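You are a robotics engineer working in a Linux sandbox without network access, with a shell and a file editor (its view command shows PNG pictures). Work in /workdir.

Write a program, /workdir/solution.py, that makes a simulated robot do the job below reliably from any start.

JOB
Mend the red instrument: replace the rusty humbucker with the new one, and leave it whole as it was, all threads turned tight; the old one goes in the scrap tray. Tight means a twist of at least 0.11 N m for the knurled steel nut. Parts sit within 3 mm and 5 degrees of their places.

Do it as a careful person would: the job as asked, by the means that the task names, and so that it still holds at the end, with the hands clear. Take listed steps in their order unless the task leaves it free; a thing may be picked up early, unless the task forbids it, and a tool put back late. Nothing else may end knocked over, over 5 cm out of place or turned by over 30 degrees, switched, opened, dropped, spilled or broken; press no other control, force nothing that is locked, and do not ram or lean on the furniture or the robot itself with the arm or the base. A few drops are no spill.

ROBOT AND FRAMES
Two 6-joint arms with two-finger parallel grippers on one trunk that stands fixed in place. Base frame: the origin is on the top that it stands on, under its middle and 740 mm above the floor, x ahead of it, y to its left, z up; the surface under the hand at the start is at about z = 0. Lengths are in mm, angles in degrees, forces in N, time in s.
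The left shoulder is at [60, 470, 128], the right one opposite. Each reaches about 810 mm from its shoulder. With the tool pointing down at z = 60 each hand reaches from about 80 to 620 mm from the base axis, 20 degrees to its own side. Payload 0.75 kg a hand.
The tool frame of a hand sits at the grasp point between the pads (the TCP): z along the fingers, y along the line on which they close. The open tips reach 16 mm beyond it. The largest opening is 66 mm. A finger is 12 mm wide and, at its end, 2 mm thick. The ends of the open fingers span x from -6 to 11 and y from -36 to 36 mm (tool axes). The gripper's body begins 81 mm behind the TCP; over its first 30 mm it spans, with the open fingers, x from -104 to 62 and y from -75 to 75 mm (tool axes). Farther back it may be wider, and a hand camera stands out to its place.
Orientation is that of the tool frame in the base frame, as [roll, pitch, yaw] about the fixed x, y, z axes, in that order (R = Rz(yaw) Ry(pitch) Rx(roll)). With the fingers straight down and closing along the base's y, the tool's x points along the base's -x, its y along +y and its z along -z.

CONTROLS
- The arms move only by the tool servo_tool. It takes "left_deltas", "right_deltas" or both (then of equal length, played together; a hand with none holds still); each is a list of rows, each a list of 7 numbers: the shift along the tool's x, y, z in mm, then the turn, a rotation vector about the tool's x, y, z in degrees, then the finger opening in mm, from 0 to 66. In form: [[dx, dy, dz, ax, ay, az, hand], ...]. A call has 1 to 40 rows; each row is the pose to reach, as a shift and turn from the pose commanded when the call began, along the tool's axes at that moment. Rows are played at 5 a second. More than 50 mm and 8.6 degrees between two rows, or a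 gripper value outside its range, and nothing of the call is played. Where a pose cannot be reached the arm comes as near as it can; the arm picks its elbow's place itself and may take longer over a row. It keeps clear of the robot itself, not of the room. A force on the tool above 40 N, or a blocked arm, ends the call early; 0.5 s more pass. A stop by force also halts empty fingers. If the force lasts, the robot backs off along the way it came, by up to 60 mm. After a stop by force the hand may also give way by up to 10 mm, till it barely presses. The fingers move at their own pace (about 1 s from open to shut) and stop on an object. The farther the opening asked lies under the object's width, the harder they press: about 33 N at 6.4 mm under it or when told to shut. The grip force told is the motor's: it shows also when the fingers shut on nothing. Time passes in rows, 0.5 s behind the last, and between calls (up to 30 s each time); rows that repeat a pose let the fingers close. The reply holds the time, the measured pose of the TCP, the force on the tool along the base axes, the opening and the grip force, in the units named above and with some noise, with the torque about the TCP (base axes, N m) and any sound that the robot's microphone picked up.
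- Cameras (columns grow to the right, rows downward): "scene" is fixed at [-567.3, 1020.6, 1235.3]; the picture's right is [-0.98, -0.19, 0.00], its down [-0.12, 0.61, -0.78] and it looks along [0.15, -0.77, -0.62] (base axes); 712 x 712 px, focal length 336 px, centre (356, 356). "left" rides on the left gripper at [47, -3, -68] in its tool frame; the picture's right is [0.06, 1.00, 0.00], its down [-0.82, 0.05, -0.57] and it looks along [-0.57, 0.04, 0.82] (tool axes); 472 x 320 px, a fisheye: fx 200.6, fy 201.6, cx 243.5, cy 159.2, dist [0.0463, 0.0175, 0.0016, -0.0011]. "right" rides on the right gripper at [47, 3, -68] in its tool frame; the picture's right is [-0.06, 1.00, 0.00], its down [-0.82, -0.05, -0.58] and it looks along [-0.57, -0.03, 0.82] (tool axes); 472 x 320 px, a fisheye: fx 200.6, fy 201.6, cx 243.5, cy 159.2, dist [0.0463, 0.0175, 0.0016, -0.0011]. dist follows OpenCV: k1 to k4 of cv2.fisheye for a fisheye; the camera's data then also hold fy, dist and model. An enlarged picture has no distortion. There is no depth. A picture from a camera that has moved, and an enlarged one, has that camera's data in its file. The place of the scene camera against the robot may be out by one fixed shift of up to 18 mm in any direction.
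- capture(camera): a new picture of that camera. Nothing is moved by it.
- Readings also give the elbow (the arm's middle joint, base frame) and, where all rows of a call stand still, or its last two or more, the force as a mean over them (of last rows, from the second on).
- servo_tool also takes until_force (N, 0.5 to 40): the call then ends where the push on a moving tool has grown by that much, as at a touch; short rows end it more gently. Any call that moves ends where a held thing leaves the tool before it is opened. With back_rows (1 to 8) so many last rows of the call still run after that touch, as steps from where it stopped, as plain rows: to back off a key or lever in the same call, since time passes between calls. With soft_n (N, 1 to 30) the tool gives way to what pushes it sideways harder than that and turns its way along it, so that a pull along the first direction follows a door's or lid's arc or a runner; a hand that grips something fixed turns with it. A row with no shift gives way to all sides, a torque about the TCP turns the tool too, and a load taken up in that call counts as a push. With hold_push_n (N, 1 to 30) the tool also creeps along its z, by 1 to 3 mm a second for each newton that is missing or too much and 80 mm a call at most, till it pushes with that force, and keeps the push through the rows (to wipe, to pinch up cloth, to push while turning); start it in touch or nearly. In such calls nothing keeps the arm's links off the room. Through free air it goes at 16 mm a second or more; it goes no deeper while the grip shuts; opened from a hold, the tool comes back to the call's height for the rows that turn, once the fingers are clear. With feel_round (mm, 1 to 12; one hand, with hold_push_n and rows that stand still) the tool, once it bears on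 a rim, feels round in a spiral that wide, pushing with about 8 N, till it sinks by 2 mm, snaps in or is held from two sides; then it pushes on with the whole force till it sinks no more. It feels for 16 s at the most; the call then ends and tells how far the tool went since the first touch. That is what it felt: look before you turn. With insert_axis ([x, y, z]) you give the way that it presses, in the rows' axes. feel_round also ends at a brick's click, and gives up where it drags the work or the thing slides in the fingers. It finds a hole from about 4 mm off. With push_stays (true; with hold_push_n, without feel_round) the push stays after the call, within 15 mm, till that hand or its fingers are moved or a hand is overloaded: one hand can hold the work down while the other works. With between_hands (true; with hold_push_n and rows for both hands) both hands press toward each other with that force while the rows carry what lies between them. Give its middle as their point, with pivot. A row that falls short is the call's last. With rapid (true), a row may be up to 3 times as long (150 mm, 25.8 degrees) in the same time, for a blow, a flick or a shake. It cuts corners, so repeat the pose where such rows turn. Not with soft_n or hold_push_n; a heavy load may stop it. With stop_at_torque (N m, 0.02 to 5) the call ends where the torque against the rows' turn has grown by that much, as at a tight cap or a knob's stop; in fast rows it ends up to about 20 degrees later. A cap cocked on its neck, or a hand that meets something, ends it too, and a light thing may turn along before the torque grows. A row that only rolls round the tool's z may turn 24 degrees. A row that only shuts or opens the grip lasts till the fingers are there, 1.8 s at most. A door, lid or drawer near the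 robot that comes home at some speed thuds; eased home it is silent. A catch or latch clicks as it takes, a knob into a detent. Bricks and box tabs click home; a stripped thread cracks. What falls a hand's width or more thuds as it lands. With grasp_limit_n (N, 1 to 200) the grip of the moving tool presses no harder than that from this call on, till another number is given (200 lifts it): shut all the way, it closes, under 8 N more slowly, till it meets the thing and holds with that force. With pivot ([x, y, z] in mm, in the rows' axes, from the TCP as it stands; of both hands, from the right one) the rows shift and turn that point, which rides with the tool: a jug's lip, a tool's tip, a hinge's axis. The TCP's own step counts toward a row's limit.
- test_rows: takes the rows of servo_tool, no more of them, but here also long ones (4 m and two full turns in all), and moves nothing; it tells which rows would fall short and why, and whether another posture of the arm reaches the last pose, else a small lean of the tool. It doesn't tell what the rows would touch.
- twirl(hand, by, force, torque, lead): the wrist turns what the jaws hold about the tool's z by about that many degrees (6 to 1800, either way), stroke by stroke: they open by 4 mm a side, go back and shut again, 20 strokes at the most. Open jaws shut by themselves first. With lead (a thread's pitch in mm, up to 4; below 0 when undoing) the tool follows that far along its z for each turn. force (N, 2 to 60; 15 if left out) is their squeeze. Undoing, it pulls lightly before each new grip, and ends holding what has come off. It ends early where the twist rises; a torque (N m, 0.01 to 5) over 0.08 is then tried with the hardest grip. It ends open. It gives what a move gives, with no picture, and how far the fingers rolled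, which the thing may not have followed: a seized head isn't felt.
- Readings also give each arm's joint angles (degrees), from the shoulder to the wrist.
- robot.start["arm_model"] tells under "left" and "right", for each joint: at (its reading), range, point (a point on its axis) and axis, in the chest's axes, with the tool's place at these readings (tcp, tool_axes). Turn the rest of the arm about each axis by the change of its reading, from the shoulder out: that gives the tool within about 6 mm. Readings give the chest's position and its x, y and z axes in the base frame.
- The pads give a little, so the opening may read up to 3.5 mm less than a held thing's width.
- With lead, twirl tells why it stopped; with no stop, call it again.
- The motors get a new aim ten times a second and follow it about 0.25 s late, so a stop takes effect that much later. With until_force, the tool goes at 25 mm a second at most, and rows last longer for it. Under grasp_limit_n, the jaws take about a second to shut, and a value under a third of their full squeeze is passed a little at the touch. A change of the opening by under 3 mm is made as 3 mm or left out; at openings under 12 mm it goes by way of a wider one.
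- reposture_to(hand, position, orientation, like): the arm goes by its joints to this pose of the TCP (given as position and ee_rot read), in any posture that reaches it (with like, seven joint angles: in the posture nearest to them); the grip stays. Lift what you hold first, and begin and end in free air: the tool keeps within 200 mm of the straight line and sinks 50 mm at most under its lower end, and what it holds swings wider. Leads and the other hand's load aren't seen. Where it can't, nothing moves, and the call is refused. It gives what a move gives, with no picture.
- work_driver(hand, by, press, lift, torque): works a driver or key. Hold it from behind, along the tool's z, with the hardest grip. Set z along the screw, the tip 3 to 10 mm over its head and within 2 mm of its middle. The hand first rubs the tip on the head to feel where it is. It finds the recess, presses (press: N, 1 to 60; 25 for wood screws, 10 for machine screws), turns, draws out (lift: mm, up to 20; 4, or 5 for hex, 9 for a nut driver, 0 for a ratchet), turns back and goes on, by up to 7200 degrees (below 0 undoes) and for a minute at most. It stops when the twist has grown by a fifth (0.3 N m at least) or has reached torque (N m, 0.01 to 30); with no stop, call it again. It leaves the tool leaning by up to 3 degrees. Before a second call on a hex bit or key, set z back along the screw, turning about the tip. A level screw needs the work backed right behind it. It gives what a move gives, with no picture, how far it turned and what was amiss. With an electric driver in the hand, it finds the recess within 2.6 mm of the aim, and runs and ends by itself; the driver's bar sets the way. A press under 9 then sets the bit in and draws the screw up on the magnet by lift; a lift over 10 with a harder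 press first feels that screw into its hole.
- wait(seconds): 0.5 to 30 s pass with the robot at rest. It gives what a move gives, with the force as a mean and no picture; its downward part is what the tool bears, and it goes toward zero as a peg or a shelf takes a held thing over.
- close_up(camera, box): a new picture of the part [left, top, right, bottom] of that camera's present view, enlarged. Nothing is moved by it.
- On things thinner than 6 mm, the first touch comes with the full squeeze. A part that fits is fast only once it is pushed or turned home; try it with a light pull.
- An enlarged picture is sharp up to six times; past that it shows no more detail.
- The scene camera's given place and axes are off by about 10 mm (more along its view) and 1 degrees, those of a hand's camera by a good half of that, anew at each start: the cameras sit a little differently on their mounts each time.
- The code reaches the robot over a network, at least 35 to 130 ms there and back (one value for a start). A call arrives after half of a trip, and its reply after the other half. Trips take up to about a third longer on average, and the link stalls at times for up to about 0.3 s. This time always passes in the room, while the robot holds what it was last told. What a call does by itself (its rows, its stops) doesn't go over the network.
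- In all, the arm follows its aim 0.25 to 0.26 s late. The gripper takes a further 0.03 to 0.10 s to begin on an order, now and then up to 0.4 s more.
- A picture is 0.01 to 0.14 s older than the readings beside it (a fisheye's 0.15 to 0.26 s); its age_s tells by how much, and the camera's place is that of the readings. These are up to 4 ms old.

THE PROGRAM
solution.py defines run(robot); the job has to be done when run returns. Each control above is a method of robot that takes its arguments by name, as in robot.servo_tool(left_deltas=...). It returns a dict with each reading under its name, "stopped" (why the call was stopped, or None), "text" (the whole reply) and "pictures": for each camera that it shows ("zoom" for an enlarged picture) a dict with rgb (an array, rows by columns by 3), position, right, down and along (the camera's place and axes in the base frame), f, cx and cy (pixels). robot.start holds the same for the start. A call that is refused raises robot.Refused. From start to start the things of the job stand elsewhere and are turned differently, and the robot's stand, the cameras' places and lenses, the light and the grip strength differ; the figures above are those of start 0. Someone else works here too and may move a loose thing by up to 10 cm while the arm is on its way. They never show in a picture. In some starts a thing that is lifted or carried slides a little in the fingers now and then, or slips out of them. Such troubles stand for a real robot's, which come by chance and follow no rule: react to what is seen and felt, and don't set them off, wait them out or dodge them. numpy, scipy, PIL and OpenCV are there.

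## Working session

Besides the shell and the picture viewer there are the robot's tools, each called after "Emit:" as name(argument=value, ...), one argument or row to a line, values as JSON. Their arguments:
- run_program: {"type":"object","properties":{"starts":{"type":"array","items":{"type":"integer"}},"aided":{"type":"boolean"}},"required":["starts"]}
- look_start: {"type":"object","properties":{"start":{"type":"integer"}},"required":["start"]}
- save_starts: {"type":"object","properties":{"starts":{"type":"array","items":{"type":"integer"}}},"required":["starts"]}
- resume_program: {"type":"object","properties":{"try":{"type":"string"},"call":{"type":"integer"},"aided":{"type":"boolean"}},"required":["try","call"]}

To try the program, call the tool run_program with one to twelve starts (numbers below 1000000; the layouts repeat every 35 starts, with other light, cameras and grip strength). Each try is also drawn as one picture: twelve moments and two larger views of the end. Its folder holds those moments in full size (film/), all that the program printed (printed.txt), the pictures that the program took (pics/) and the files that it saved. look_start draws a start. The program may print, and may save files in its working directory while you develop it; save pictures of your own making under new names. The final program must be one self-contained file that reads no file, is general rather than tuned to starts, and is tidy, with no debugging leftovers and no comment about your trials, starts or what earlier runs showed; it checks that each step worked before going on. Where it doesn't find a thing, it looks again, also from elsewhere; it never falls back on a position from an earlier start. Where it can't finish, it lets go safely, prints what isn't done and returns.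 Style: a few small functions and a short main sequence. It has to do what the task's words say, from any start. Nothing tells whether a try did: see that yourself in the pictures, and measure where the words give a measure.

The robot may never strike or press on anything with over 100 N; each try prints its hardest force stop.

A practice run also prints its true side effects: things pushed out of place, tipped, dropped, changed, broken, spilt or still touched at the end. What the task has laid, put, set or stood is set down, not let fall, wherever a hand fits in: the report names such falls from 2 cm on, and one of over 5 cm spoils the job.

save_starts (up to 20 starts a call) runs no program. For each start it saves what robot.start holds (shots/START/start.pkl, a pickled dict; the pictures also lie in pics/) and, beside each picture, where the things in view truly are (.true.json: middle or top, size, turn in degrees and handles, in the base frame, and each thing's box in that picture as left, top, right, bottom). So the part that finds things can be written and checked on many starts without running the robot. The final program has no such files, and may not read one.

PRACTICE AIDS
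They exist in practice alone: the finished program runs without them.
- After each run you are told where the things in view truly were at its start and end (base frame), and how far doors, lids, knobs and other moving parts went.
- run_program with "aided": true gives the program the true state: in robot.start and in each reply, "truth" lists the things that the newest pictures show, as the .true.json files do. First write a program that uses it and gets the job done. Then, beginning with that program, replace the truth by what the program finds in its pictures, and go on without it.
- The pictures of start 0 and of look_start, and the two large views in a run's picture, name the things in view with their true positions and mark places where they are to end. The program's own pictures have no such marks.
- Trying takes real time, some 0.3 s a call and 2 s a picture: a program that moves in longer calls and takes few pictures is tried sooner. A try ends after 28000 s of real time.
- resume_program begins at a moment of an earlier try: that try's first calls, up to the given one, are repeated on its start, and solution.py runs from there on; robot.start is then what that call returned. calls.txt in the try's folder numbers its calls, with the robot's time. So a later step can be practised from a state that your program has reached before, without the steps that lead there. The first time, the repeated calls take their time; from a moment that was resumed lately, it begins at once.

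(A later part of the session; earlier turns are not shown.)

Emit:
run_program(
  starts=[309,310,311,312,313,314,315,316,317,318,319,320],
)

```text
start 309: the program ran to its end; ended at 1483 s after 1236 calls; force stops 0; side effects: none; picture: runs/109_start309/film.png
truly, at the start (base frame, mm): new humbucker middle [157.0, -212.0, 14.0], turned -102.0 degrees; scratch plate middle [349.0, 17.0, 58.0], turned -90.0 degrees; knurled steel nut middle [266.0, -33.0, 56.0], turned -90.0 degrees; dome knob middle [277.0, 65.0, 71.0], turned -90.0 degrees; dome knob middle [270.0, 15.0, 71.0], turned -90.0 degrees; rusty humbucker middle [366.0, -13.0, 50.0], turned -90.0 degrees; scrap tray top [371.0, -356.0, 4.0], turned -75.0 degrees; scrap tray middle [371.0, -356.0, 15.0], turned -75.0 degrees; leaflet middle [611.0, -205.0, 133.0], turned -86.0 degrees; bass tuner middle [202.0, 325.0, 28.0], turned -92.0 degrees
truly, at the end (base frame, mm): new humbucker middle [366.0, -12.0, 50.0], turned -90.0 degrees; scratch plate middle [349.0, 16.0, 58.0], turned -90.0 degrees; knurled steel nut middle [277.0, 65.0, 56.0], turned -87.0 degrees; knurled steel nut middle [270.0, 15.0, 56.0], turned -99.0 degrees; knurled steel nut middle [266.0, -33.0, 56.0], turned -107.0 degrees; dome knob middle [277.0, 65.0, 71.0], turned -91.0 degrees; dome knob middle [270.0, 15.0, 71.0], turned -92.0 degrees; rusty humbucker middle [362.0, -359.0, 18.0], turned -165.0 degrees; scrap tray top [371.0, -356.0, 4.0], turned -75.0 degrees; scrap tray middle [371.0, -356.0, 15.0], turned -75.0 degrees; bass tuner middle [202.0, 325.0, 28.0], turned -92.0 degrees; bass tuner middle [204.0, 440.0, 28.0], turned -88.0 degrees; leaflet middle [611.0, -205.0,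 133.0], turned -86.0 degrees; bass neck middle [415.0, 566.0, 13.0], turned -90.0 degrees; bass tuner middle [201.0, 555.0, 28.0], turned -94.0 degrees; folded teal t-shirt middle [324.0, -648.0, 31.0], turned -89.0 degrees
Nut 1 is tight, with a twist of 0.20 N m.
Nut 2 is tight, with a twist of 0.19 N m.
Nut 3 is tight, with a twist of 0.21 N m.
The humbucker is replaced and the instrument is whole again.

start 310: the program ran to its end; ended at 1507 s after 1229 calls; force stops 0; side effects: none; picture: runs/109_start310/film.png
truly, at the start (base frame, mm): new humbucker middle [202.0, -308.0, 14.0], turned 12.0 degrees; scratch plate middle [349.0, 17.0, 58.0], turned -90.0 degrees; knurled steel nut middle [277.0, 65.0, 56.0], turned -90.0 degrees; knurled steel nut middle [270.0, 15.0, 56.0], turned -90.0 degrees; knurled steel nut middle [266.0, -33.0, 56.0], turned -90.0 degrees; dome knob middle [277.0, 65.0, 71.0], turned -90.0 degrees; dome knob middle [270.0, 15.0, 71.0], turned -90.0 degrees; rusty humbucker middle [366.0, -13.0, 50.0], turned -90.0 degrees; scrap tray top [408.0, -399.0, 4.0], turned -91.0 degrees; scrap tray middle [408.0, -399.0, 15.0], turned -91.0 degrees; folded teal t-shirt middle [324.0, -648.0, 31.0], turned -89.0 degrees; folded teal t-shirt middle [327.0, -644.0, 10.0], turned -91.0 degrees; leaflet middle [601.0, -167.0, 133.0], turned -88.0 degrees; bass tuner middle [202.0, 325.0, 28.0], turned -92.0 degrees
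truly, at the end (base frame, mm): new humbucker middle [366.0, -13.0, 50.0], turned 90.0 degrees; scratch plate middle [349.0, 16.0, 58.0], turned -90.0 degrees; knurled steel nut middle [277.0, 65.0, 56.0], turned -97.0 degrees; knurled steel nut middle [270.0, 15.0, 56.0], turned -95.0 degrees; knurled steel nut middle [266.0, -33.0, 56.0], turned -95.0 degrees; dome knob middle [277.0, 65.0, 71.0], turned -92.0 degrees; dome knob middle [270.0, 15.0, 71.0], turned -92.0 degrees; rusty humbucker middle [399.0, -404.0, 18.0], turned 178.0 degrees; scrap tray top [408.0, -399.0, 4.0], turned -91.0 degrees; bass tuner middle [202.0, 325.0, 28.0], turned -92.0 degrees; scrap tray middle [408.0, -399.0, 15.0], turned -91.0 degrees; bass tuner middle [204.0, 440.0, 28.0], turned -88.0 degrees; leaflet middle [601.0, -167.0, 133.0], turned -88.0 degrees; bass neck middle [415.0, 566.0, 13.0], turned -90.0 degrees; bass tuner middle [201.0, 555.0, 28.0], turned -94.0 degrees; folded teal t-shirt middle [324.0, -648.0, 31.0], turned -89.0 degrees
Trying again: the new humbucker slipped out of the fingers
Nut 1 is tight, with a twist of 0.18 N m.
Nut 2 is tight, with a twist of 0.18 N m.
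Nut 3 is tight, with a twist of 0.20 N m.
The humbucker is replaced and the instrument is whole again.

start 311: the program ran to its end; ended at 1561 s after 1236 calls; force stops 0; side effects: none; picture: runs/109_start311/film.png
truly, at the start (base frame, mm): new humbucker middle [137.0, -188.0, 14.0], turned 26.0 degrees; scratch plate middle [349.0, -33.0, 58.0], turned -90.0 degrees; knurled steel nut middle [277.0, 15.0, 56.0], turned -90.0 degrees; knurled steel nut middle [270.0, -35.0, 56.0], turned -90.0 degrees; knurled steel nut middle [266.0, -83.0, 56.0], turned -90.0 degrees; dome knob middle [277.0, 15.0, 71.0], turned -90.0 degrees; dome knob middle [270.0, -35.0, 71.0], turned -90.0 degrees; rusty humbucker middle [366.0, -63.0, 50.0], turned -90.0 degrees; scrap tray top [286.0, -438.0, 4.0], turned 53.0 degrees; bass neck middle [415.0, 516.0, 13.0], turned -90.0 degrees; scrap tray middle [286.0, -438.0, 15.0], turned 53.0 degrees; bass tuner middle [201.0, 505.0, 28.0], turned -94.0 degrees; bass tuner middle [204.0, 390.0, 28.0], turned -88.0 degrees; bass tuner middle [204.0, 620.0, 28.0], turned -87.0 degrees; bass tuner middle [202.0, 275.0, 28.0], turned -92.0 degrees; leaflet middle [606.0, 707.0, 133.0], turned -90.0 degrees
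truly, at the end (base frame, mm): new humbucker middle [366.0, -63.0, 50.0], turned 90.0 degrees; scratch plate middle [349.0, -34.0, 58.0], turned -90.0 degrees; knurled steel nut middle [277.0, 15.0, 56.0], turned -145.0 degrees; knurled steel nut middle [270.0, -35.0, 56.0], turned -43.0 degrees; knurled steel nut middle [266.0, -83.0, 56.0], turned 125.0 degrees; dome knob middle [277.0, 15.0, 71.0], turned -93.0 degrees; dome knob middle [270.0, -35.0, 71.0], turned -90.0 degrees; rusty humbucker middle [283.0, -430.0, 18.0], turned 144.0 degrees; scrap tray top [286.0, -438.0, 4.0], turned 53.0 degrees; bass tuner middle [202.0, 275.0, 28.0], turned -92.0 degrees; scrap tray middle [286.0, -438.0, 15.0], turned 53.0 degrees; bass tuner middle [204.0, 390.0, 28.0], turned -88.0 degrees; bass neck middle [415.0, 516.0, 13.0], turned -90.0 degrees; bass tuner middle [201.0, 505.0, 28.0], turned -94.0 degrees; leaflet middle [608.0, -117.0, 133.0], turned -85.0 degrees; bass tuner middle [204.0, 620.0, 28.0], turned -87.0 degrees
Nut 1 is tight, with a twist of 0.18 N m.
Nut 2 is tight, with a twist of 0.18 N m.
Nut 3 is tight, with a twist of 0.19 N m.
The humbucker is replaced and the instrument is whole again.

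start 312: the program ran to its end; ended at 1548 s after 1256 calls; force stops 0; side effects: none; picture: runs/109_start312/film.png
truly, at the start (base frame, mm): new humbucker middle [168.0, -298.0, 14.0], turned -105.0 degrees; scratch plate middle [349.0, 17.0, 58.0], turned -90.0 degrees; knurled steel nut middle [277.0, 65.0, 56.0], turned -90.0 degrees; knurled steel nut middle [270.0, 15.0, 56.0], turned -90.0 degrees; knurled steel nut middle [266.0, -33.0, 56.0], turned -90.0 degrees; dome knob middle [277.0, 65.0, 71.0], turned -90.0 degrees; dome knob middle [270.0, 15.0, 71.0], turned -90.0 degrees; rusty humbucker middle [366.0, -13.0, 50.0], turned -90.0 degrees; scrap tray top [412.0, -388.0, 4.0], turned -86.0 degrees; scrap tray middle [412.0, -388.0, 15.0], turned -86.0 degrees; leaflet middle [597.0, -81.0, 133.0], turned -89.0 degrees; bass tuner middle [202.0, 325.0, 28.0], turned -92.0 degrees; folded teal t-shirt middle [324.0, -648.0, 31.0], turned -89.0 degrees; folded teal t-shirt middle [327.0, -644.0, 10.0], turned -91.0 degrees
truly, at the end (base frame, mm): new humbucker middle [367.0, -13.0, 50.0], turned -90.0 degrees; scratch plate middle [350.0, 16.0, 58.0], turned -90.0 degrees; knurled steel nut middle [277.0, 65.0, 56.0], turned -89.0 degrees; knurled steel nut middle [270.0, 15.0, 56.0], turned -111.0 degrees; knurled steel nut middle [266.0, -33.0, 56.0], turned 159.0 degrees; dome knob middle [277.0, 65.0, 71.0], turned -89.0 degrees; dome knob middle [270.0, 15.0, 71.0], turned -91.0 degrees; rusty humbucker middle [402.0, -388.0, 18.0], turned -176.0 degrees; scrap tray top [412.0, -388.0, 4.0], turned -86.0 degrees; bass tuner middle [202.0, 325.0, 28.0], turned -92.0 degrees; scrap tray middle [412.0, -388.0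, 15.0], turned -86.0 degrees; bass tuner middle [204.0, 440.0, 28.0], turned -88.0 degrees; bass neck middle [415.0, 566.0, 13.0], turned -90.0 degrees; leaflet middle [597.0, -81.0, 133.0], turned -89.0 degrees; bass tuner middle [201.0, 555.0, 28.0], turned -94.0 degrees; folded teal t-shirt middle [324.0, -648.0, 31.0], turned -89.0 degrees
Trying again: the new humbucker has turned in the fingers
Trying again: the new humbucker slipped out of the fingers
Nut 1 is tight, with a twist of 0.19 N m.
Nut 2 is tight, with a twist of 0.18 N m.
Nut 3 is tight, with a twist of 0.18 N m.
The humbucker is replaced and the instrument is whole again.

start 313: the program ran to its end; ended at 1464 s after 1221 calls; force stops 0; side effects: none; picture: runs/109_start313/film.png
truly, at the start (base frame, mm): new humbucker middle [181.0, -46.0, 14.0], turned -38.0 degrees; scratch plate middle [349.0, 17.0, 58.0], turned -90.0 degrees; knurled steel nut middle [277.0, 65.0, 56.0], turned -90.0 degrees; knurled steel nut middle [266.0, -33.0, 56.0], turned -90.0 degrees; dome knob middle [277.0, 65.0, 71.0], turned -90.0 degrees; dome knob middle [270.0, 15.0, 71.0], turned -90.0 degrees; rusty humbucker middle [366.0, -13.0, 50.0], turned -90.0 degrees; scrap tray top [275.0, -337.0, 4.0], turned -103.0 degrees; scrap tray middle [275.0, -337.0, 15.0], turned -103.0 degrees; leaflet middle [603.0, -131.0, 133.0], turned -89.0 degrees; bass tuner middle [202.0, 325.0, 28.0], turned -92.0 degrees
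truly, at the end (base frame, mm): new humbucker middle [366.0, -13.0, 50.0], turned -90.0 degrees; scratch plate middle [349.0, 16.0, 58.0], turned -90.0 degrees; knurled steel nut middle [277.0, 65.0, 56.0], turned -108.0 degrees; knurled steel nut middle [270.0, 15.0, 56.0], turned -109.0 degrees; knurled steel nut middle [266.0, -33.0, 56.0], turned -92.0 degrees; dome knob middle [277.0, 65.0, 71.0], turned -92.0 degrees; dome knob middle [270.0, 15.0, 71.0], turned -92.0 degrees; rusty humbucker middle [265.0, -339.0, 18.0], turned 166.0 degrees; scrap tray top [276.0, -337.0, 4.0], turned -103.0 degrees; scrap tray middle [276.0, -337.0, 15.0], turned -103.0 degrees; bass tuner middle [202.0, 325.0, 28.0], turned -92.0 degrees; bass tuner middle [204.0, 440.0, 28.0], turned -88.0 degrees; leaflet middle [603.0, -131.0, 133.0], turned -89.0 degrees; bass neck middle [415.0, 566.0, 13.0], turned -90.0 degrees; bass tuner middle [201.0, 555.0, 28.0], turned -94.0 degrees; folded teal t-shirt middle [324.0, -648.0, 31.0], turned -89.0 degrees
Nut 1 is tight, with a twist of 0.18 N m.
Nut 2 is tight, with a twist of 0.20 N m.
Nut 3 is tight, with a twist of 0.21 N m.
The humbucker is replaced and the instrument is whole again.

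start 314: the program ran to its end; ended at 1396 s after 1152 calls; force stops 0; side effects: none; picture: runs/109_start314/film.png
truly, at the start (base frame, mm): new humbucker middle [227.0, -301.0, 14.0], turned 134.0 degrees; scratch plate middle [349.0, 17.0, 58.0], turned -90.0 degrees; knurled steel nut middle [277.0, 65.0, 56.0], turned -90.0 degrees; knurled steel nut middle [270.0, 15.0, 56.0], turned -90.0 degrees; knurled steel nut middle [266.0, -33.0, 56.0], turned -90.0 degrees; dome knob middle [277.0, 65.0, 71.0], turned -90.0 degrees; dome knob middle [270.0, 15.0, 71.0], turned -90.0 degrees; rusty humbucker middle [366.0, -13.0, 50.0], turned -90.0 degrees; scrap tray top [410.0, -328.0, 4.0], turned -97.0 degrees; scrap tray middle [410.0, -328.0, 15.0], turned -97.0 degrees; leaflet middle [616.0, -139.0, 133.0], turned -87.0 degrees; bass tuner middle [202.0, 325.0, 28.0], turned -92.0 degrees; folded teal t-shirt middle [324.0, -648.0, 31.0], turned -89.0 degrees; folded teal t-shirt middle [327.0, -644.0, 10.0], turned -91.0 degrees
truly, at the end (base frame, mm): new humbucker middle [365.0, -13.0, 50.0], turned 90.0 degrees; scratch plate middle [349.0, 16.0, 58.0], turned -91.0 degrees; knurled steel nut middle [277.0, 65.0, 56.0], turned -103.0 degrees; knurled steel nut middle [270.0, 15.0, 56.0], turned -95.0 degrees; knurled steel nut middle [266.0, -33.0, 56.0], turned -72.0 degrees; dome knob middle [277.0, 65.0, 71.0], turned -82.0 degrees; dome knob middle [270.0, 15.0, 71.0], turned -89.0 degrees; rusty humbucker middle [400.0, -330.0, 18.0], turned 173.0 degrees; scrap tray top [410.0, -328.0, 4.0], turned -97.0 degrees; scrap tray middle [410.0, -328.0, 15.0], turned -97.0 degrees; bass tuner middle [202.0, 325.0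, 28.0], turned -92.0 degrees; bass tuner middle [204.0, 440.0, 28.0], turned -88.0 degrees; leaflet middle [616.0, -139.0, 133.0], turned -87.0 degrees; bass neck middle [415.0, 566.0, 13.0], turned -90.0 degrees; bass tuner middle [201.0, 555.0, 28.0], turned -94.0 degrees; folded teal t-shirt middle [324.0, -648.0, 31.0], turned -89.0 degrees
Nut 1 is tight, with a twist of 0.19 N m.
Nut 2 is tight, with a twist of 0.19 N m.
Nut 3 is tight, with a twist of 0.19 N m.
The humbucker is replaced and the instrument is whole again.

start 315: the program ran to its end; ended at 1483 s after 1201 calls; force stops 0; side effects: none; picture: runs/109_start315/film.png
truly, at the start (base frame, mm): new humbucker middle [169.0, -265.0, 14.0], turned 145.0 degrees; scratch plate middle [349.0, 17.0, 58.0], turned -90.0 degrees; knurled steel nut middle [277.0, 65.0, 56.0], turned -90.0 degrees; knurled steel nut middle [270.0, 15.0, 56.0], turned -90.0 degrees; knurled steel nut middle [266.0, -33.0, 56.0], turned -90.0 degrees; dome knob middle [277.0, 65.0, 71.0], turned -90.0 degrees; dome knob middle [270.0, 15.0, 71.0], turned -90.0 degrees; rusty humbucker middle [366.0, -13.0, 50.0], turned -90.0 degrees; scrap tray top [319.0, -349.0, 4.0], turned -81.0 degrees; scrap tray middle [319.0, -349.0, 15.0], turned -81.0 degrees; leaflet middle [616.0, -102.0, 133.0], turned -93.0 degrees; bass tuner middle [202.0, 325.0, 28.0], turned -92.0 degrees
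truly, at the end (base frame, mm): new humbucker middle [366.0, -13.0, 50.0], turned 90.0 degrees; scratch plate middle [350.0, 16.0, 58.0], turned -90.0 degrees; knurled steel nut middle [277.0, 65.0, 56.0], turned -124.0 degrees; knurled steel nut middle [270.0, 15.0, 56.0], turned -145.0 degrees; knurled steel nut middle [266.0, -33.0, 56.0], turned -96.0 degrees; dome knob middle [277.0, 65.0, 71.0], turned -88.0 degrees; dome knob middle [270.0, 15.0, 71.0], turned -93.0 degrees; rusty humbucker middle [311.0, -350.0, 18.0], turned -170.0 degrees; scrap tray top [319.0, -349.0, 4.0], turned -81.0 degrees; scrap tray middle [319.0, -349.0, 15.0], turned -81.0 degrees; bass tuner middle [202.0, 325.0, 28.0], turned -92.0 degrees; bass tuner middle [204.0, 440.0, 28.0], turned -88.0 degrees; bass neck middle [415.0, 566.0, 13.0], turned -90.0 degrees; leaflet middle [616.0, -102.0, 133.0], turned -93.0 degrees; bass tuner middle [201.0, 555.0, 28.0], turned -94.0 degrees; folded teal t-shirt middle [324.0, -648.0, 31.0], turned -89.0 degrees
Nut 1 is tight, with a twist of 0.19 N m.
Nut 2 is tight, with a twist of 0.19 N m.
Nut 3 is tight, with a twist of 0.22 N m.
The humbucker is replaced and the instrument is whole again.

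start 316: the program ran to its end; ended at 1559 s after 1314 calls; force stops 0; side effects: none; picture: runs/109_start316/film.png
truly, at the start (base frame, mm): new humbucker middle [253.0, -275.0, 14.0], turned 88.0 degrees; scratch plate middle [349.0, 17.0, 58.0], turned -90.0 degrees; knurled steel nut middle [266.0, -33.0, 56.0], turned -90.0 degrees; dome knob middle [277.0, 65.0, 71.0], turned -90.0 degrees; dome knob middle [270.0, 15.0, 71.0], turned -90.0 degrees; rusty humbucker middle [366.0, -13.0, 50.0], turned -90.0 degrees; scrap tray top [519.0, -424.0, 4.0], turned -85.0 degrees; scrap tray middle [519.0, -424.0, 15.0], turned -85.0 degrees; leaflet middle [623.0, -112.0, 133.0], turned -92.0 degrees; folded teal t-shirt middle [324.0, -648.0, 31.0], turned -89.0 degrees; folded teal t-shirt middle [327.0, -644.0, 10.0], turned -91.0 degrees; bass tuner middle [202.0, 325.0, 28.0], turned -92.0 degrees
truly, at the end (base frame, mm): new humbucker middle [366.0, -13.0, 50.0], turned 90.0 degrees; scratch plate middle [349.0, 16.0, 58.0], turned -90.0 degrees; knurled steel nut middle [277.0, 65.0, 56.0], turned -89.0 degrees; knurled steel nut middle [270.0, 15.0, 56.0], turned -43.0 degrees; knurled steel nut middle [266.0, -33.0, 56.0], turned -86.0 degrees; dome knob middle [277.0, 65.0, 71.0], turned -89.0 degrees; dome knob middle [270.0, 15.0, 71.0], turned -37.0 degrees; rusty humbucker middle [510.0, -431.0, 18.0], turned -176.0 degrees; scrap tray top [520.0, -424.0, 4.0], turned -85.0 degrees; bass tuner middle [202.0, 325.0, 28.0], turned -92.0 degrees; bass tuner middle [204.0, 440.0, 28.0], turned -88.0 degrees; scrap tray middle [520.0, -424.0, 15.0], turned -85.0 degrees; bass neck middle [415.0, 566.0, 13.0], turned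 -90.0 degrees; leaflet middle [623.0, -112.0, 133.0], turned -92.0 degrees; bass tuner middle [201.0, 555.0, 28.0], turned -94.0 degrees; folded teal t-shirt middle [324.0, -648.0, 31.0], turned -89.0 degrees
Nut 1 is tight, with a twist of 0.18 N m.
Nut 2 is tight, with a twist of 0.18 N m.
Nut 3 is tight, with a twist of 0.18 N m.
Trying again: the knob is not where it was
The humbucker is replaced and the instrument is whole again.

start 317: the program ran to its end; ended at 1615 s after 1358 calls; force stops 0; side effects: none; picture: runs/109_start317/film.png
truly, at the start (base frame, mm): new humbucker middle [267.0, -391.0, 14.0], turned -76.0 degrees; scratch plate middle [349.0, 17.0, 58.0], turned -90.0 degrees; knurled steel nut middle [277.0, 65.0, 56.0], turned -90.0 degrees; knurled steel nut middle [270.0, 15.0, 56.0], turned -90.0 degrees; knurled steel nut middle [266.0, -33.0, 56.0], turned -90.0 degrees; dome knob middle [277.0, 65.0, 71.0], turned -90.0 degrees; dome knob middle [270.0, 15.0, 71.0], turned -90.0 degrees; rusty humbucker middle [366.0, -13.0, 50.0], turned -90.0 degrees; scrap tray top [433.0, -359.0, 4.0], turned -101.0 degrees; scrap tray middle [433.0, -359.0, 15.0], turned -101.0 degrees; leaflet middle [630.0, -209.0, 133.0], turned -90.0 degrees; folded teal t-shirt middle [324.0, -648.0, 31.0], turned -89.0 degrees; folded teal t-shirt middle [327.0, -644.0, 10.0], turned -91.0 degrees; bass tuner middle [202.0, 325.0, 28.0], turned -92.0 degrees
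truly, at the end (base frame, mm): new humbucker middle [367.0, -13.0, 50.0], turned -90.0 degrees; scratch plate middle [350.0, 16.0, 58.0], turned -90.0 degrees; knurled steel nut middle [277.0, 65.0, 56.0], turned -94.0 degrees; knurled steel nut middle [270.0, 15.0, 56.0], turned 24.0 degrees; knurled steel nut middle [266.0, -33.0, 56.0], turned -94.0 degrees; dome knob middle [277.0, 65.0, 71.0], turned -86.0 degrees; dome knob middle [270.0, 15.0, 71.0], turned -92.0 degrees; rusty humbucker middle [424.0, -353.0, 18.0], turned 170.0 degrees; scrap tray top [433.0, -359.0, 4.0], turned -101.0 degrees; bass tuner middle [202.0, 325.0, 28.0], turned -92.0 degrees; scrap tray middle [433.0, -359.0, 15.0], turned -101.0 degrees; bass tuner middle [204.0, 440.0, 28.0], turned -88.0 degrees; leaflet middle [630.0, -209.0, 133.0], turned -90.0 degrees; bass neck middle [415.0, 566.0, 13.0], turned -90.0 degrees; bass tuner middle [201.0, 555.0, 28.0], turned -94.0 degrees; folded teal t-shirt middle [324.0, -648.0, 31.0], turned -89.0 degrees
Nut 1 is tight, with a twist of 0.16 N m.
Trying again: the nut is not where it was
Nut 2 is tight, with a twist of 0.18 N m.
Nut 3 is tight, with a twist of 0.21 N m.
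The humbucker is replaced and the instrument is whole again.

start 318: the program ran to its end; ended at 1637 s after 1438 calls; force stops 0; side effects: none; picture: runs/109_start318/film.png
truly, at the start (base frame, mm): new humbucker middle [237.0, -276.0, 14.0], turned 84.0 degrees; scratch plate middle [349.0, 17.0, 58.0], turned -90.0 degrees; knurled steel nut middle [277.0, 65.0, 56.0], turned -90.0 degrees; knurled steel nut middle [270.0, 15.0, 56.0], turned -90.0 degrees; knurled steel nut middle [266.0, -33.0, 56.0], turned -90.0 degrees; dome knob middle [277.0, 65.0, 71.0], turned -90.0 degrees; dome knob middle [270.0, 15.0, 71.0], turned -90.0 degrees; rusty humbucker middle [366.0, -13.0, 50.0], turned -90.0 degrees; scrap tray top [376.0, -360.0, 4.0], turned -89.0 degrees; scrap tray middle [376.0, -360.0, 15.0], turned -89.0 degrees; leaflet middle [620.0, -173.0, 133.0], turned -87.0 degrees; bass tuner middle [202.0, 325.0, 28.0], turned -92.0 degrees
truly, at the end (base frame, mm): new humbucker middle [367.0, -13.0, 50.0], turned 90.0 degrees; scratch plate middle [350.0, 16.0, 58.0], turned -90.0 degrees; knurled steel nut middle [277.0, 65.0, 56.0], turned -103.0 degrees; knurled steel nut middle [270.0, 15.0, 56.0], turned -106.0 degrees; knurled steel nut middle [266.0, -33.0, 56.0], turned -105.0 degrees; dome knob middle [277.0, 65.0, 71.0], turned -86.0 degrees; dome knob middle [270.0, 15.0, 71.0], turned -1.0 degrees; rusty humbucker middle [365.0, -360.0, 18.0], turned 180.0 degrees; scrap tray top [376.0, -360.0, 4.0], turned -89.0 degrees; scrap tray middle [376.0, -360.0, 15.0], turned -89.0 degrees; bass tuner middle [202.0, 325.0, 28.0], turned -92.0 degrees; bass tuner middle [204.0, 440.0, 28.0], turned -88.0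 degrees; leaflet middle [620.0, -173.0, 133.0], turned -87.0 degrees; bass neck middle [415.0, 566.0, 13.0], turned -90.0 degrees; bass tuner middle [201.0, 555.0, 28.0], turned -94.0 degrees; folded teal t-shirt middle [324.0, -648.0, 31.0], turned -89.0 degrees
Nut 1 is tight, with a twist of 0.19 N m.
Nut 2 is tight, with a twist of 0.17 N m.
Nut 3 is tight, with a twist of 0.16 N m.
Trying again: the knob slipped out of the fingers
Trying again: the knob lies out of the left hand's reach
The humbucker is replaced and the instrument is whole again.

start 319: the program ran to its end; ended at 1435 s after 1211 calls; force stops 0; side effects: none; picture: runs/109_start319/film.png
truly, at the start (base frame, mm): new humbucker middle [174.0, -270.0, 14.0], turned -154.0 degrees; scratch plate middle [349.0, 17.0, 58.0], turned -90.0 degrees; knurled steel nut middle [277.0, 65.0, 56.0], turned -90.0 degrees; knurled steel nut middle [270.0, 15.0, 56.0], turned -90.0 degrees; knurled steel nut middle [266.0, -33.0, 56.0], turned -90.0 degrees; dome knob middle [277.0, 65.0, 71.0], turned -90.0 degrees; dome knob middle [270.0, 15.0, 71.0], turned -90.0 degrees; rusty humbucker middle [366.0, -13.0, 50.0], turned -90.0 degrees; scrap tray top [332.0, -386.0, 4.0], turned -172.0 degrees; scrap tray middle [332.0, -386.0, 15.0], turned -172.0 degrees; leaflet middle [617.0, -41.0, 133.0], turned -93.0 degrees; bass tuner middle [202.0, 325.0, 28.0], turned -92.0 degrees; folded teal t-shirt middle [324.0, -648.0, 31.0], turned -89.0 degrees
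truly, at the end (base frame, mm): new humbucker middle [366.0, -13.0, 50.0], turned -91.0 degrees; scratch plate middle [350.0, 16.0, 58.0], turned -90.0 degrees; knurled steel nut middle [277.0, 65.0, 56.0], turned 0.0 degrees; knurled steel nut middle [270.0, 15.0, 56.0], turned -84.0 degrees; knurled steel nut middle [266.0, -33.0, 56.0], turned -107.0 degrees; dome knob middle [277.0, 65.0, 71.0], turned -88.0 degrees; dome knob middle [270.0, 15.0, 71.0], turned -92.0 degrees; rusty humbucker middle [320.0, -389.0, 18.0], turned -173.0 degrees; scrap tray top [332.0, -386.0, 4.0], turned -172.0 degrees; bass tuner middle [202.0, 325.0, 28.0], turned -92.0 degrees; scrap tray middle [332.0, -386.0, 15.0], turned -172.0 degrees; bass tuner middle [204.0, 440.0, 28.0], turned -88.0 degrees; bass neck middle [415.0, 566.0, 13.0], turned -90.0 degrees; bass tuner middle [201.0, 555.0, 28.0], turned -94.0 degrees; leaflet middle [617.0, -41.0, 133.0], turned -93.0 degrees; folded teal t-shirt middle [324.0, -648.0, 31.0], turned -89.0 degrees
Nut 1 is tight, with a twist of 0.22 N m.
Nut 2 is tight, with a twist of 0.18 N m.
Nut 3 is tight, with a twist of 0.16 N m.
Trying again: the knob is not where it was
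The humbucker is replaced and the instrument is whole again.

start 320: the program ran to its end; ended at 1429 s after 1173 calls; force stops 0; side effects: none; picture: runs/109_start320/film.png
truly, at the start (base frame, mm): new humbucker middle [272.0, -349.0, 14.0], turned -124.0 degrees; scratch plate middle [349.0, 17.0, 58.0], turned -90.0 degrees; knurled steel nut middle [277.0, 65.0, 56.0], turned -90.0 degrees; knurled steel nut middle [270.0, 15.0, 56.0], turned -90.0 degrees; knurled steel nut middle [266.0, -33.0, 56.0], turned -90.0 degrees; dome knob middle [277.0, 65.0, 71.0], turned -90.0 degrees; dome knob middle [270.0, 15.0, 71.0], turned -90.0 degrees; rusty humbucker middle [366.0, -13.0, 50.0], turned -90.0 degrees; scrap tray top [410.0, -416.0, 4.0], turned -94.0 degrees; bass neck middle [415.0, 566.0, 13.0], turned -90.0 degrees; scrap tray middle [410.0, -416.0, 15.0], turned -94.0 degrees; bass tuner middle [204.0, 440.0, 28.0], turned -88.0 degrees; bass tuner middle [201.0, 555.0, 28.0], turned -94.0 degrees; bass tuner middle [202.0, 325.0, 28.0], turned -92.0 degrees; leaflet middle [610.0, -142.0, 133.0], turned -93.0 degrees; bass tuner middle [204.0, 670.0, 28.0], turned -87.0 degrees
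truly, at the end (base frame, mm): new humbucker middle [366.0, -13.0, 50.0], turned -90.0 degrees; scratch plate middle [349.0, 17.0, 58.0], turned -90.0 degrees; knurled steel nut middle [277.0, 65.0, 56.0], turned -91.0 degrees; knurled steel nut middle [270.0, 15.0, 56.0], turned -118.0 degrees; knurled steel nut middle [266.0, -33.0, 56.0], turned -71.0 degrees; dome knob middle [277.0, 65.0, 71.0], turned -96.0 degrees; dome knob middle [270.0, 15.0, 71.0], turned -89.0 degrees; rusty humbucker middle [406.0, -412.0, 18.0], turned 178.0 degrees; bass tuner middle [202.0, 325.0, 28.0], turned -92.0 degrees; scrap tray middle [410.0, -416.0, 15.0], turned -94.0 degrees; bass tuner middle [204.0, 440.0, 28.0], turned -88.0 degrees; leaflet middle [610.0, -142.0, 133.0], turned -93.0 degrees; bass neck middle [415.0, 566.0, 13.0], turned -90.0 degrees; bass tuner middle [201.0, 555.0, 28.0], turned -94.0 degrees; folded teal t-shirt middle [324.0, -648.0, 31.0], turned -89.0 degrees; folded teal t-shirt middle [327.0, -644.0, 10.0], turned -91.0 degrees
Nut 1 is tight, with a twist of 0.20 N m.
Nut 2 is tight, with a twist of 0.19 N m.
Nut 3 is tight, with a twist of 0.22 N m.
The humbucker is replaced and the instrument is whole again.
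```

View /workdir/runs/109_start318/film.png

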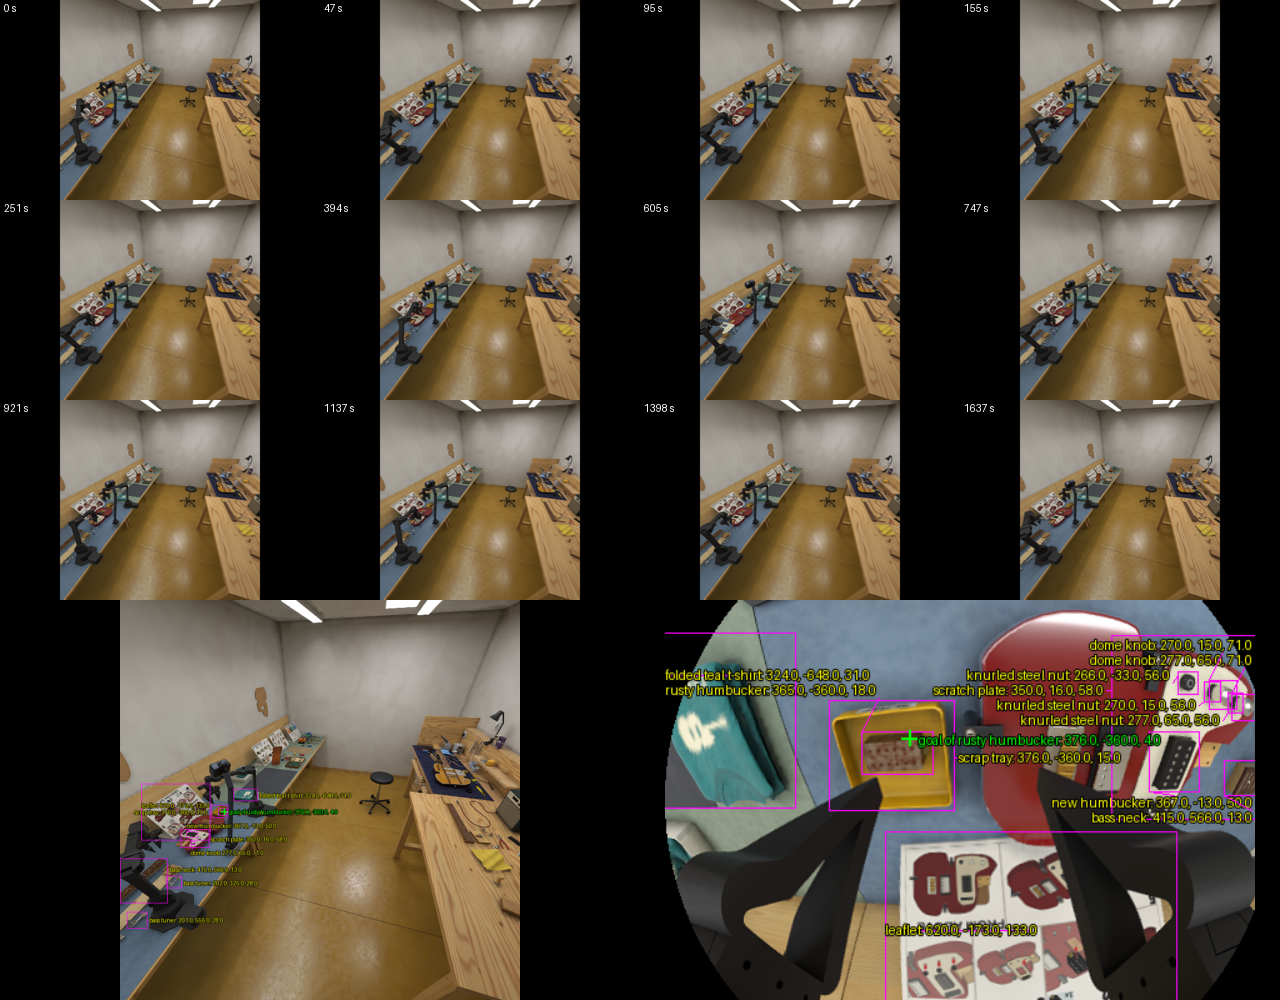

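```bash
cd /workdir; cmp solution.py runs/109_start320/solution.py && echo "solution.py is the file that was tried"; grep -n -i -E "truth|open\(|imwrite|imread|pickle|\.save|np\.load|debug|TODO|trial|start [0-9]|earlier run|import " solution.py; grep -n "print(" solution.py; tail -45 solution.py
```

```text
solution.py is the file that was tried
7:from contextlib import suppress
8:from dataclasses import dataclass, replace
9:from itertools import product
10:from typing import NamedTuple
12:import cv2
13:import numpy as np
14:from numpy.linalg import inv, norm
15:from scipy.ndimage import gaussian_filter1d
16:from scipy.spatial.transform import Rotation
912:    def footprint(self):
1367:                print("Trying again:", trouble)
1719:        print(f"Nut {k + 1} is tight, with a twist of {twist:.2f} N m.")
1772:            print("Beginning the step again:", trouble)
1795:            print(f"Stopped: {trouble}. Not done:", "; ".join(name for name, *_ in STEPS[k:]))
1797:    print("The humbucker is replaced and the instrument is whole again.")
         ("find the instrument", find_instrument),
         ("find the scrap tray and the new humbucker", find_supplies),
         *[(f"pull knob {k + 1} off", pull_knob, k) for k in range(2)],
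         *[(f"undo nut {k + 1}", undo_nut, k) for k in range(3)],
         ("lift the scratch plate", lift_plate),
         ("lay the rusty humbucker in the scrap tray", scrap_rusty),
         ("set the new humbucker in", fit_new),
         ("put the scratch plate back", refit_plate),
         *[(f"do nut {k + 1} up tight", do_up_nut, k) for k in range(3)],
         *[(f"push knob {k + 1} on", push_knob_on, k) for k in range(2)],
         ("clear the hands", clear_hands)]


def carry_out(bench, step, *arguments):
    """Do a step; begin it again if a hand meets something or loses its load on the way."""
    for _ in range(2):
        try:
            return step(bench, *arguments)
        except (Lost, Blocked) as trouble:
            print("Beginning the step again:", trouble)
    step(bench, *arguments)


def let_go(bench, hand):
    """Lower what the hand holds until it rests, open the fingers and draw back."""
    with suppress(Failed, hand.robot.Refused):
        if hand.part:
            height = apply(hand.pose @ hand.held, hand.part.hull)[:, 2].min()
            hand.feel(shift(z=-height - 10) @ hand.pose, 8)
    with suppress(Failed, hand.robot.Refused):
        bench.release(hand)
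        hand.rise()


def run(robot):
    bench = Bench(robot)
    for k, (_, *step) in enumerate(STEPS):
        try:
            carry_out(bench, *step)
        except Exception as trouble:                # whatever it is, the hands must not stay on the work
            for hand in bench.hands:
                let_go(bench, hand)
            print(f"Stopped: {trouble}. Not done:", "; ".join(name for name, *_ in STEPS[k:]))
            return
    print("The humbucker is replaced and the instrument is whole again.")
```

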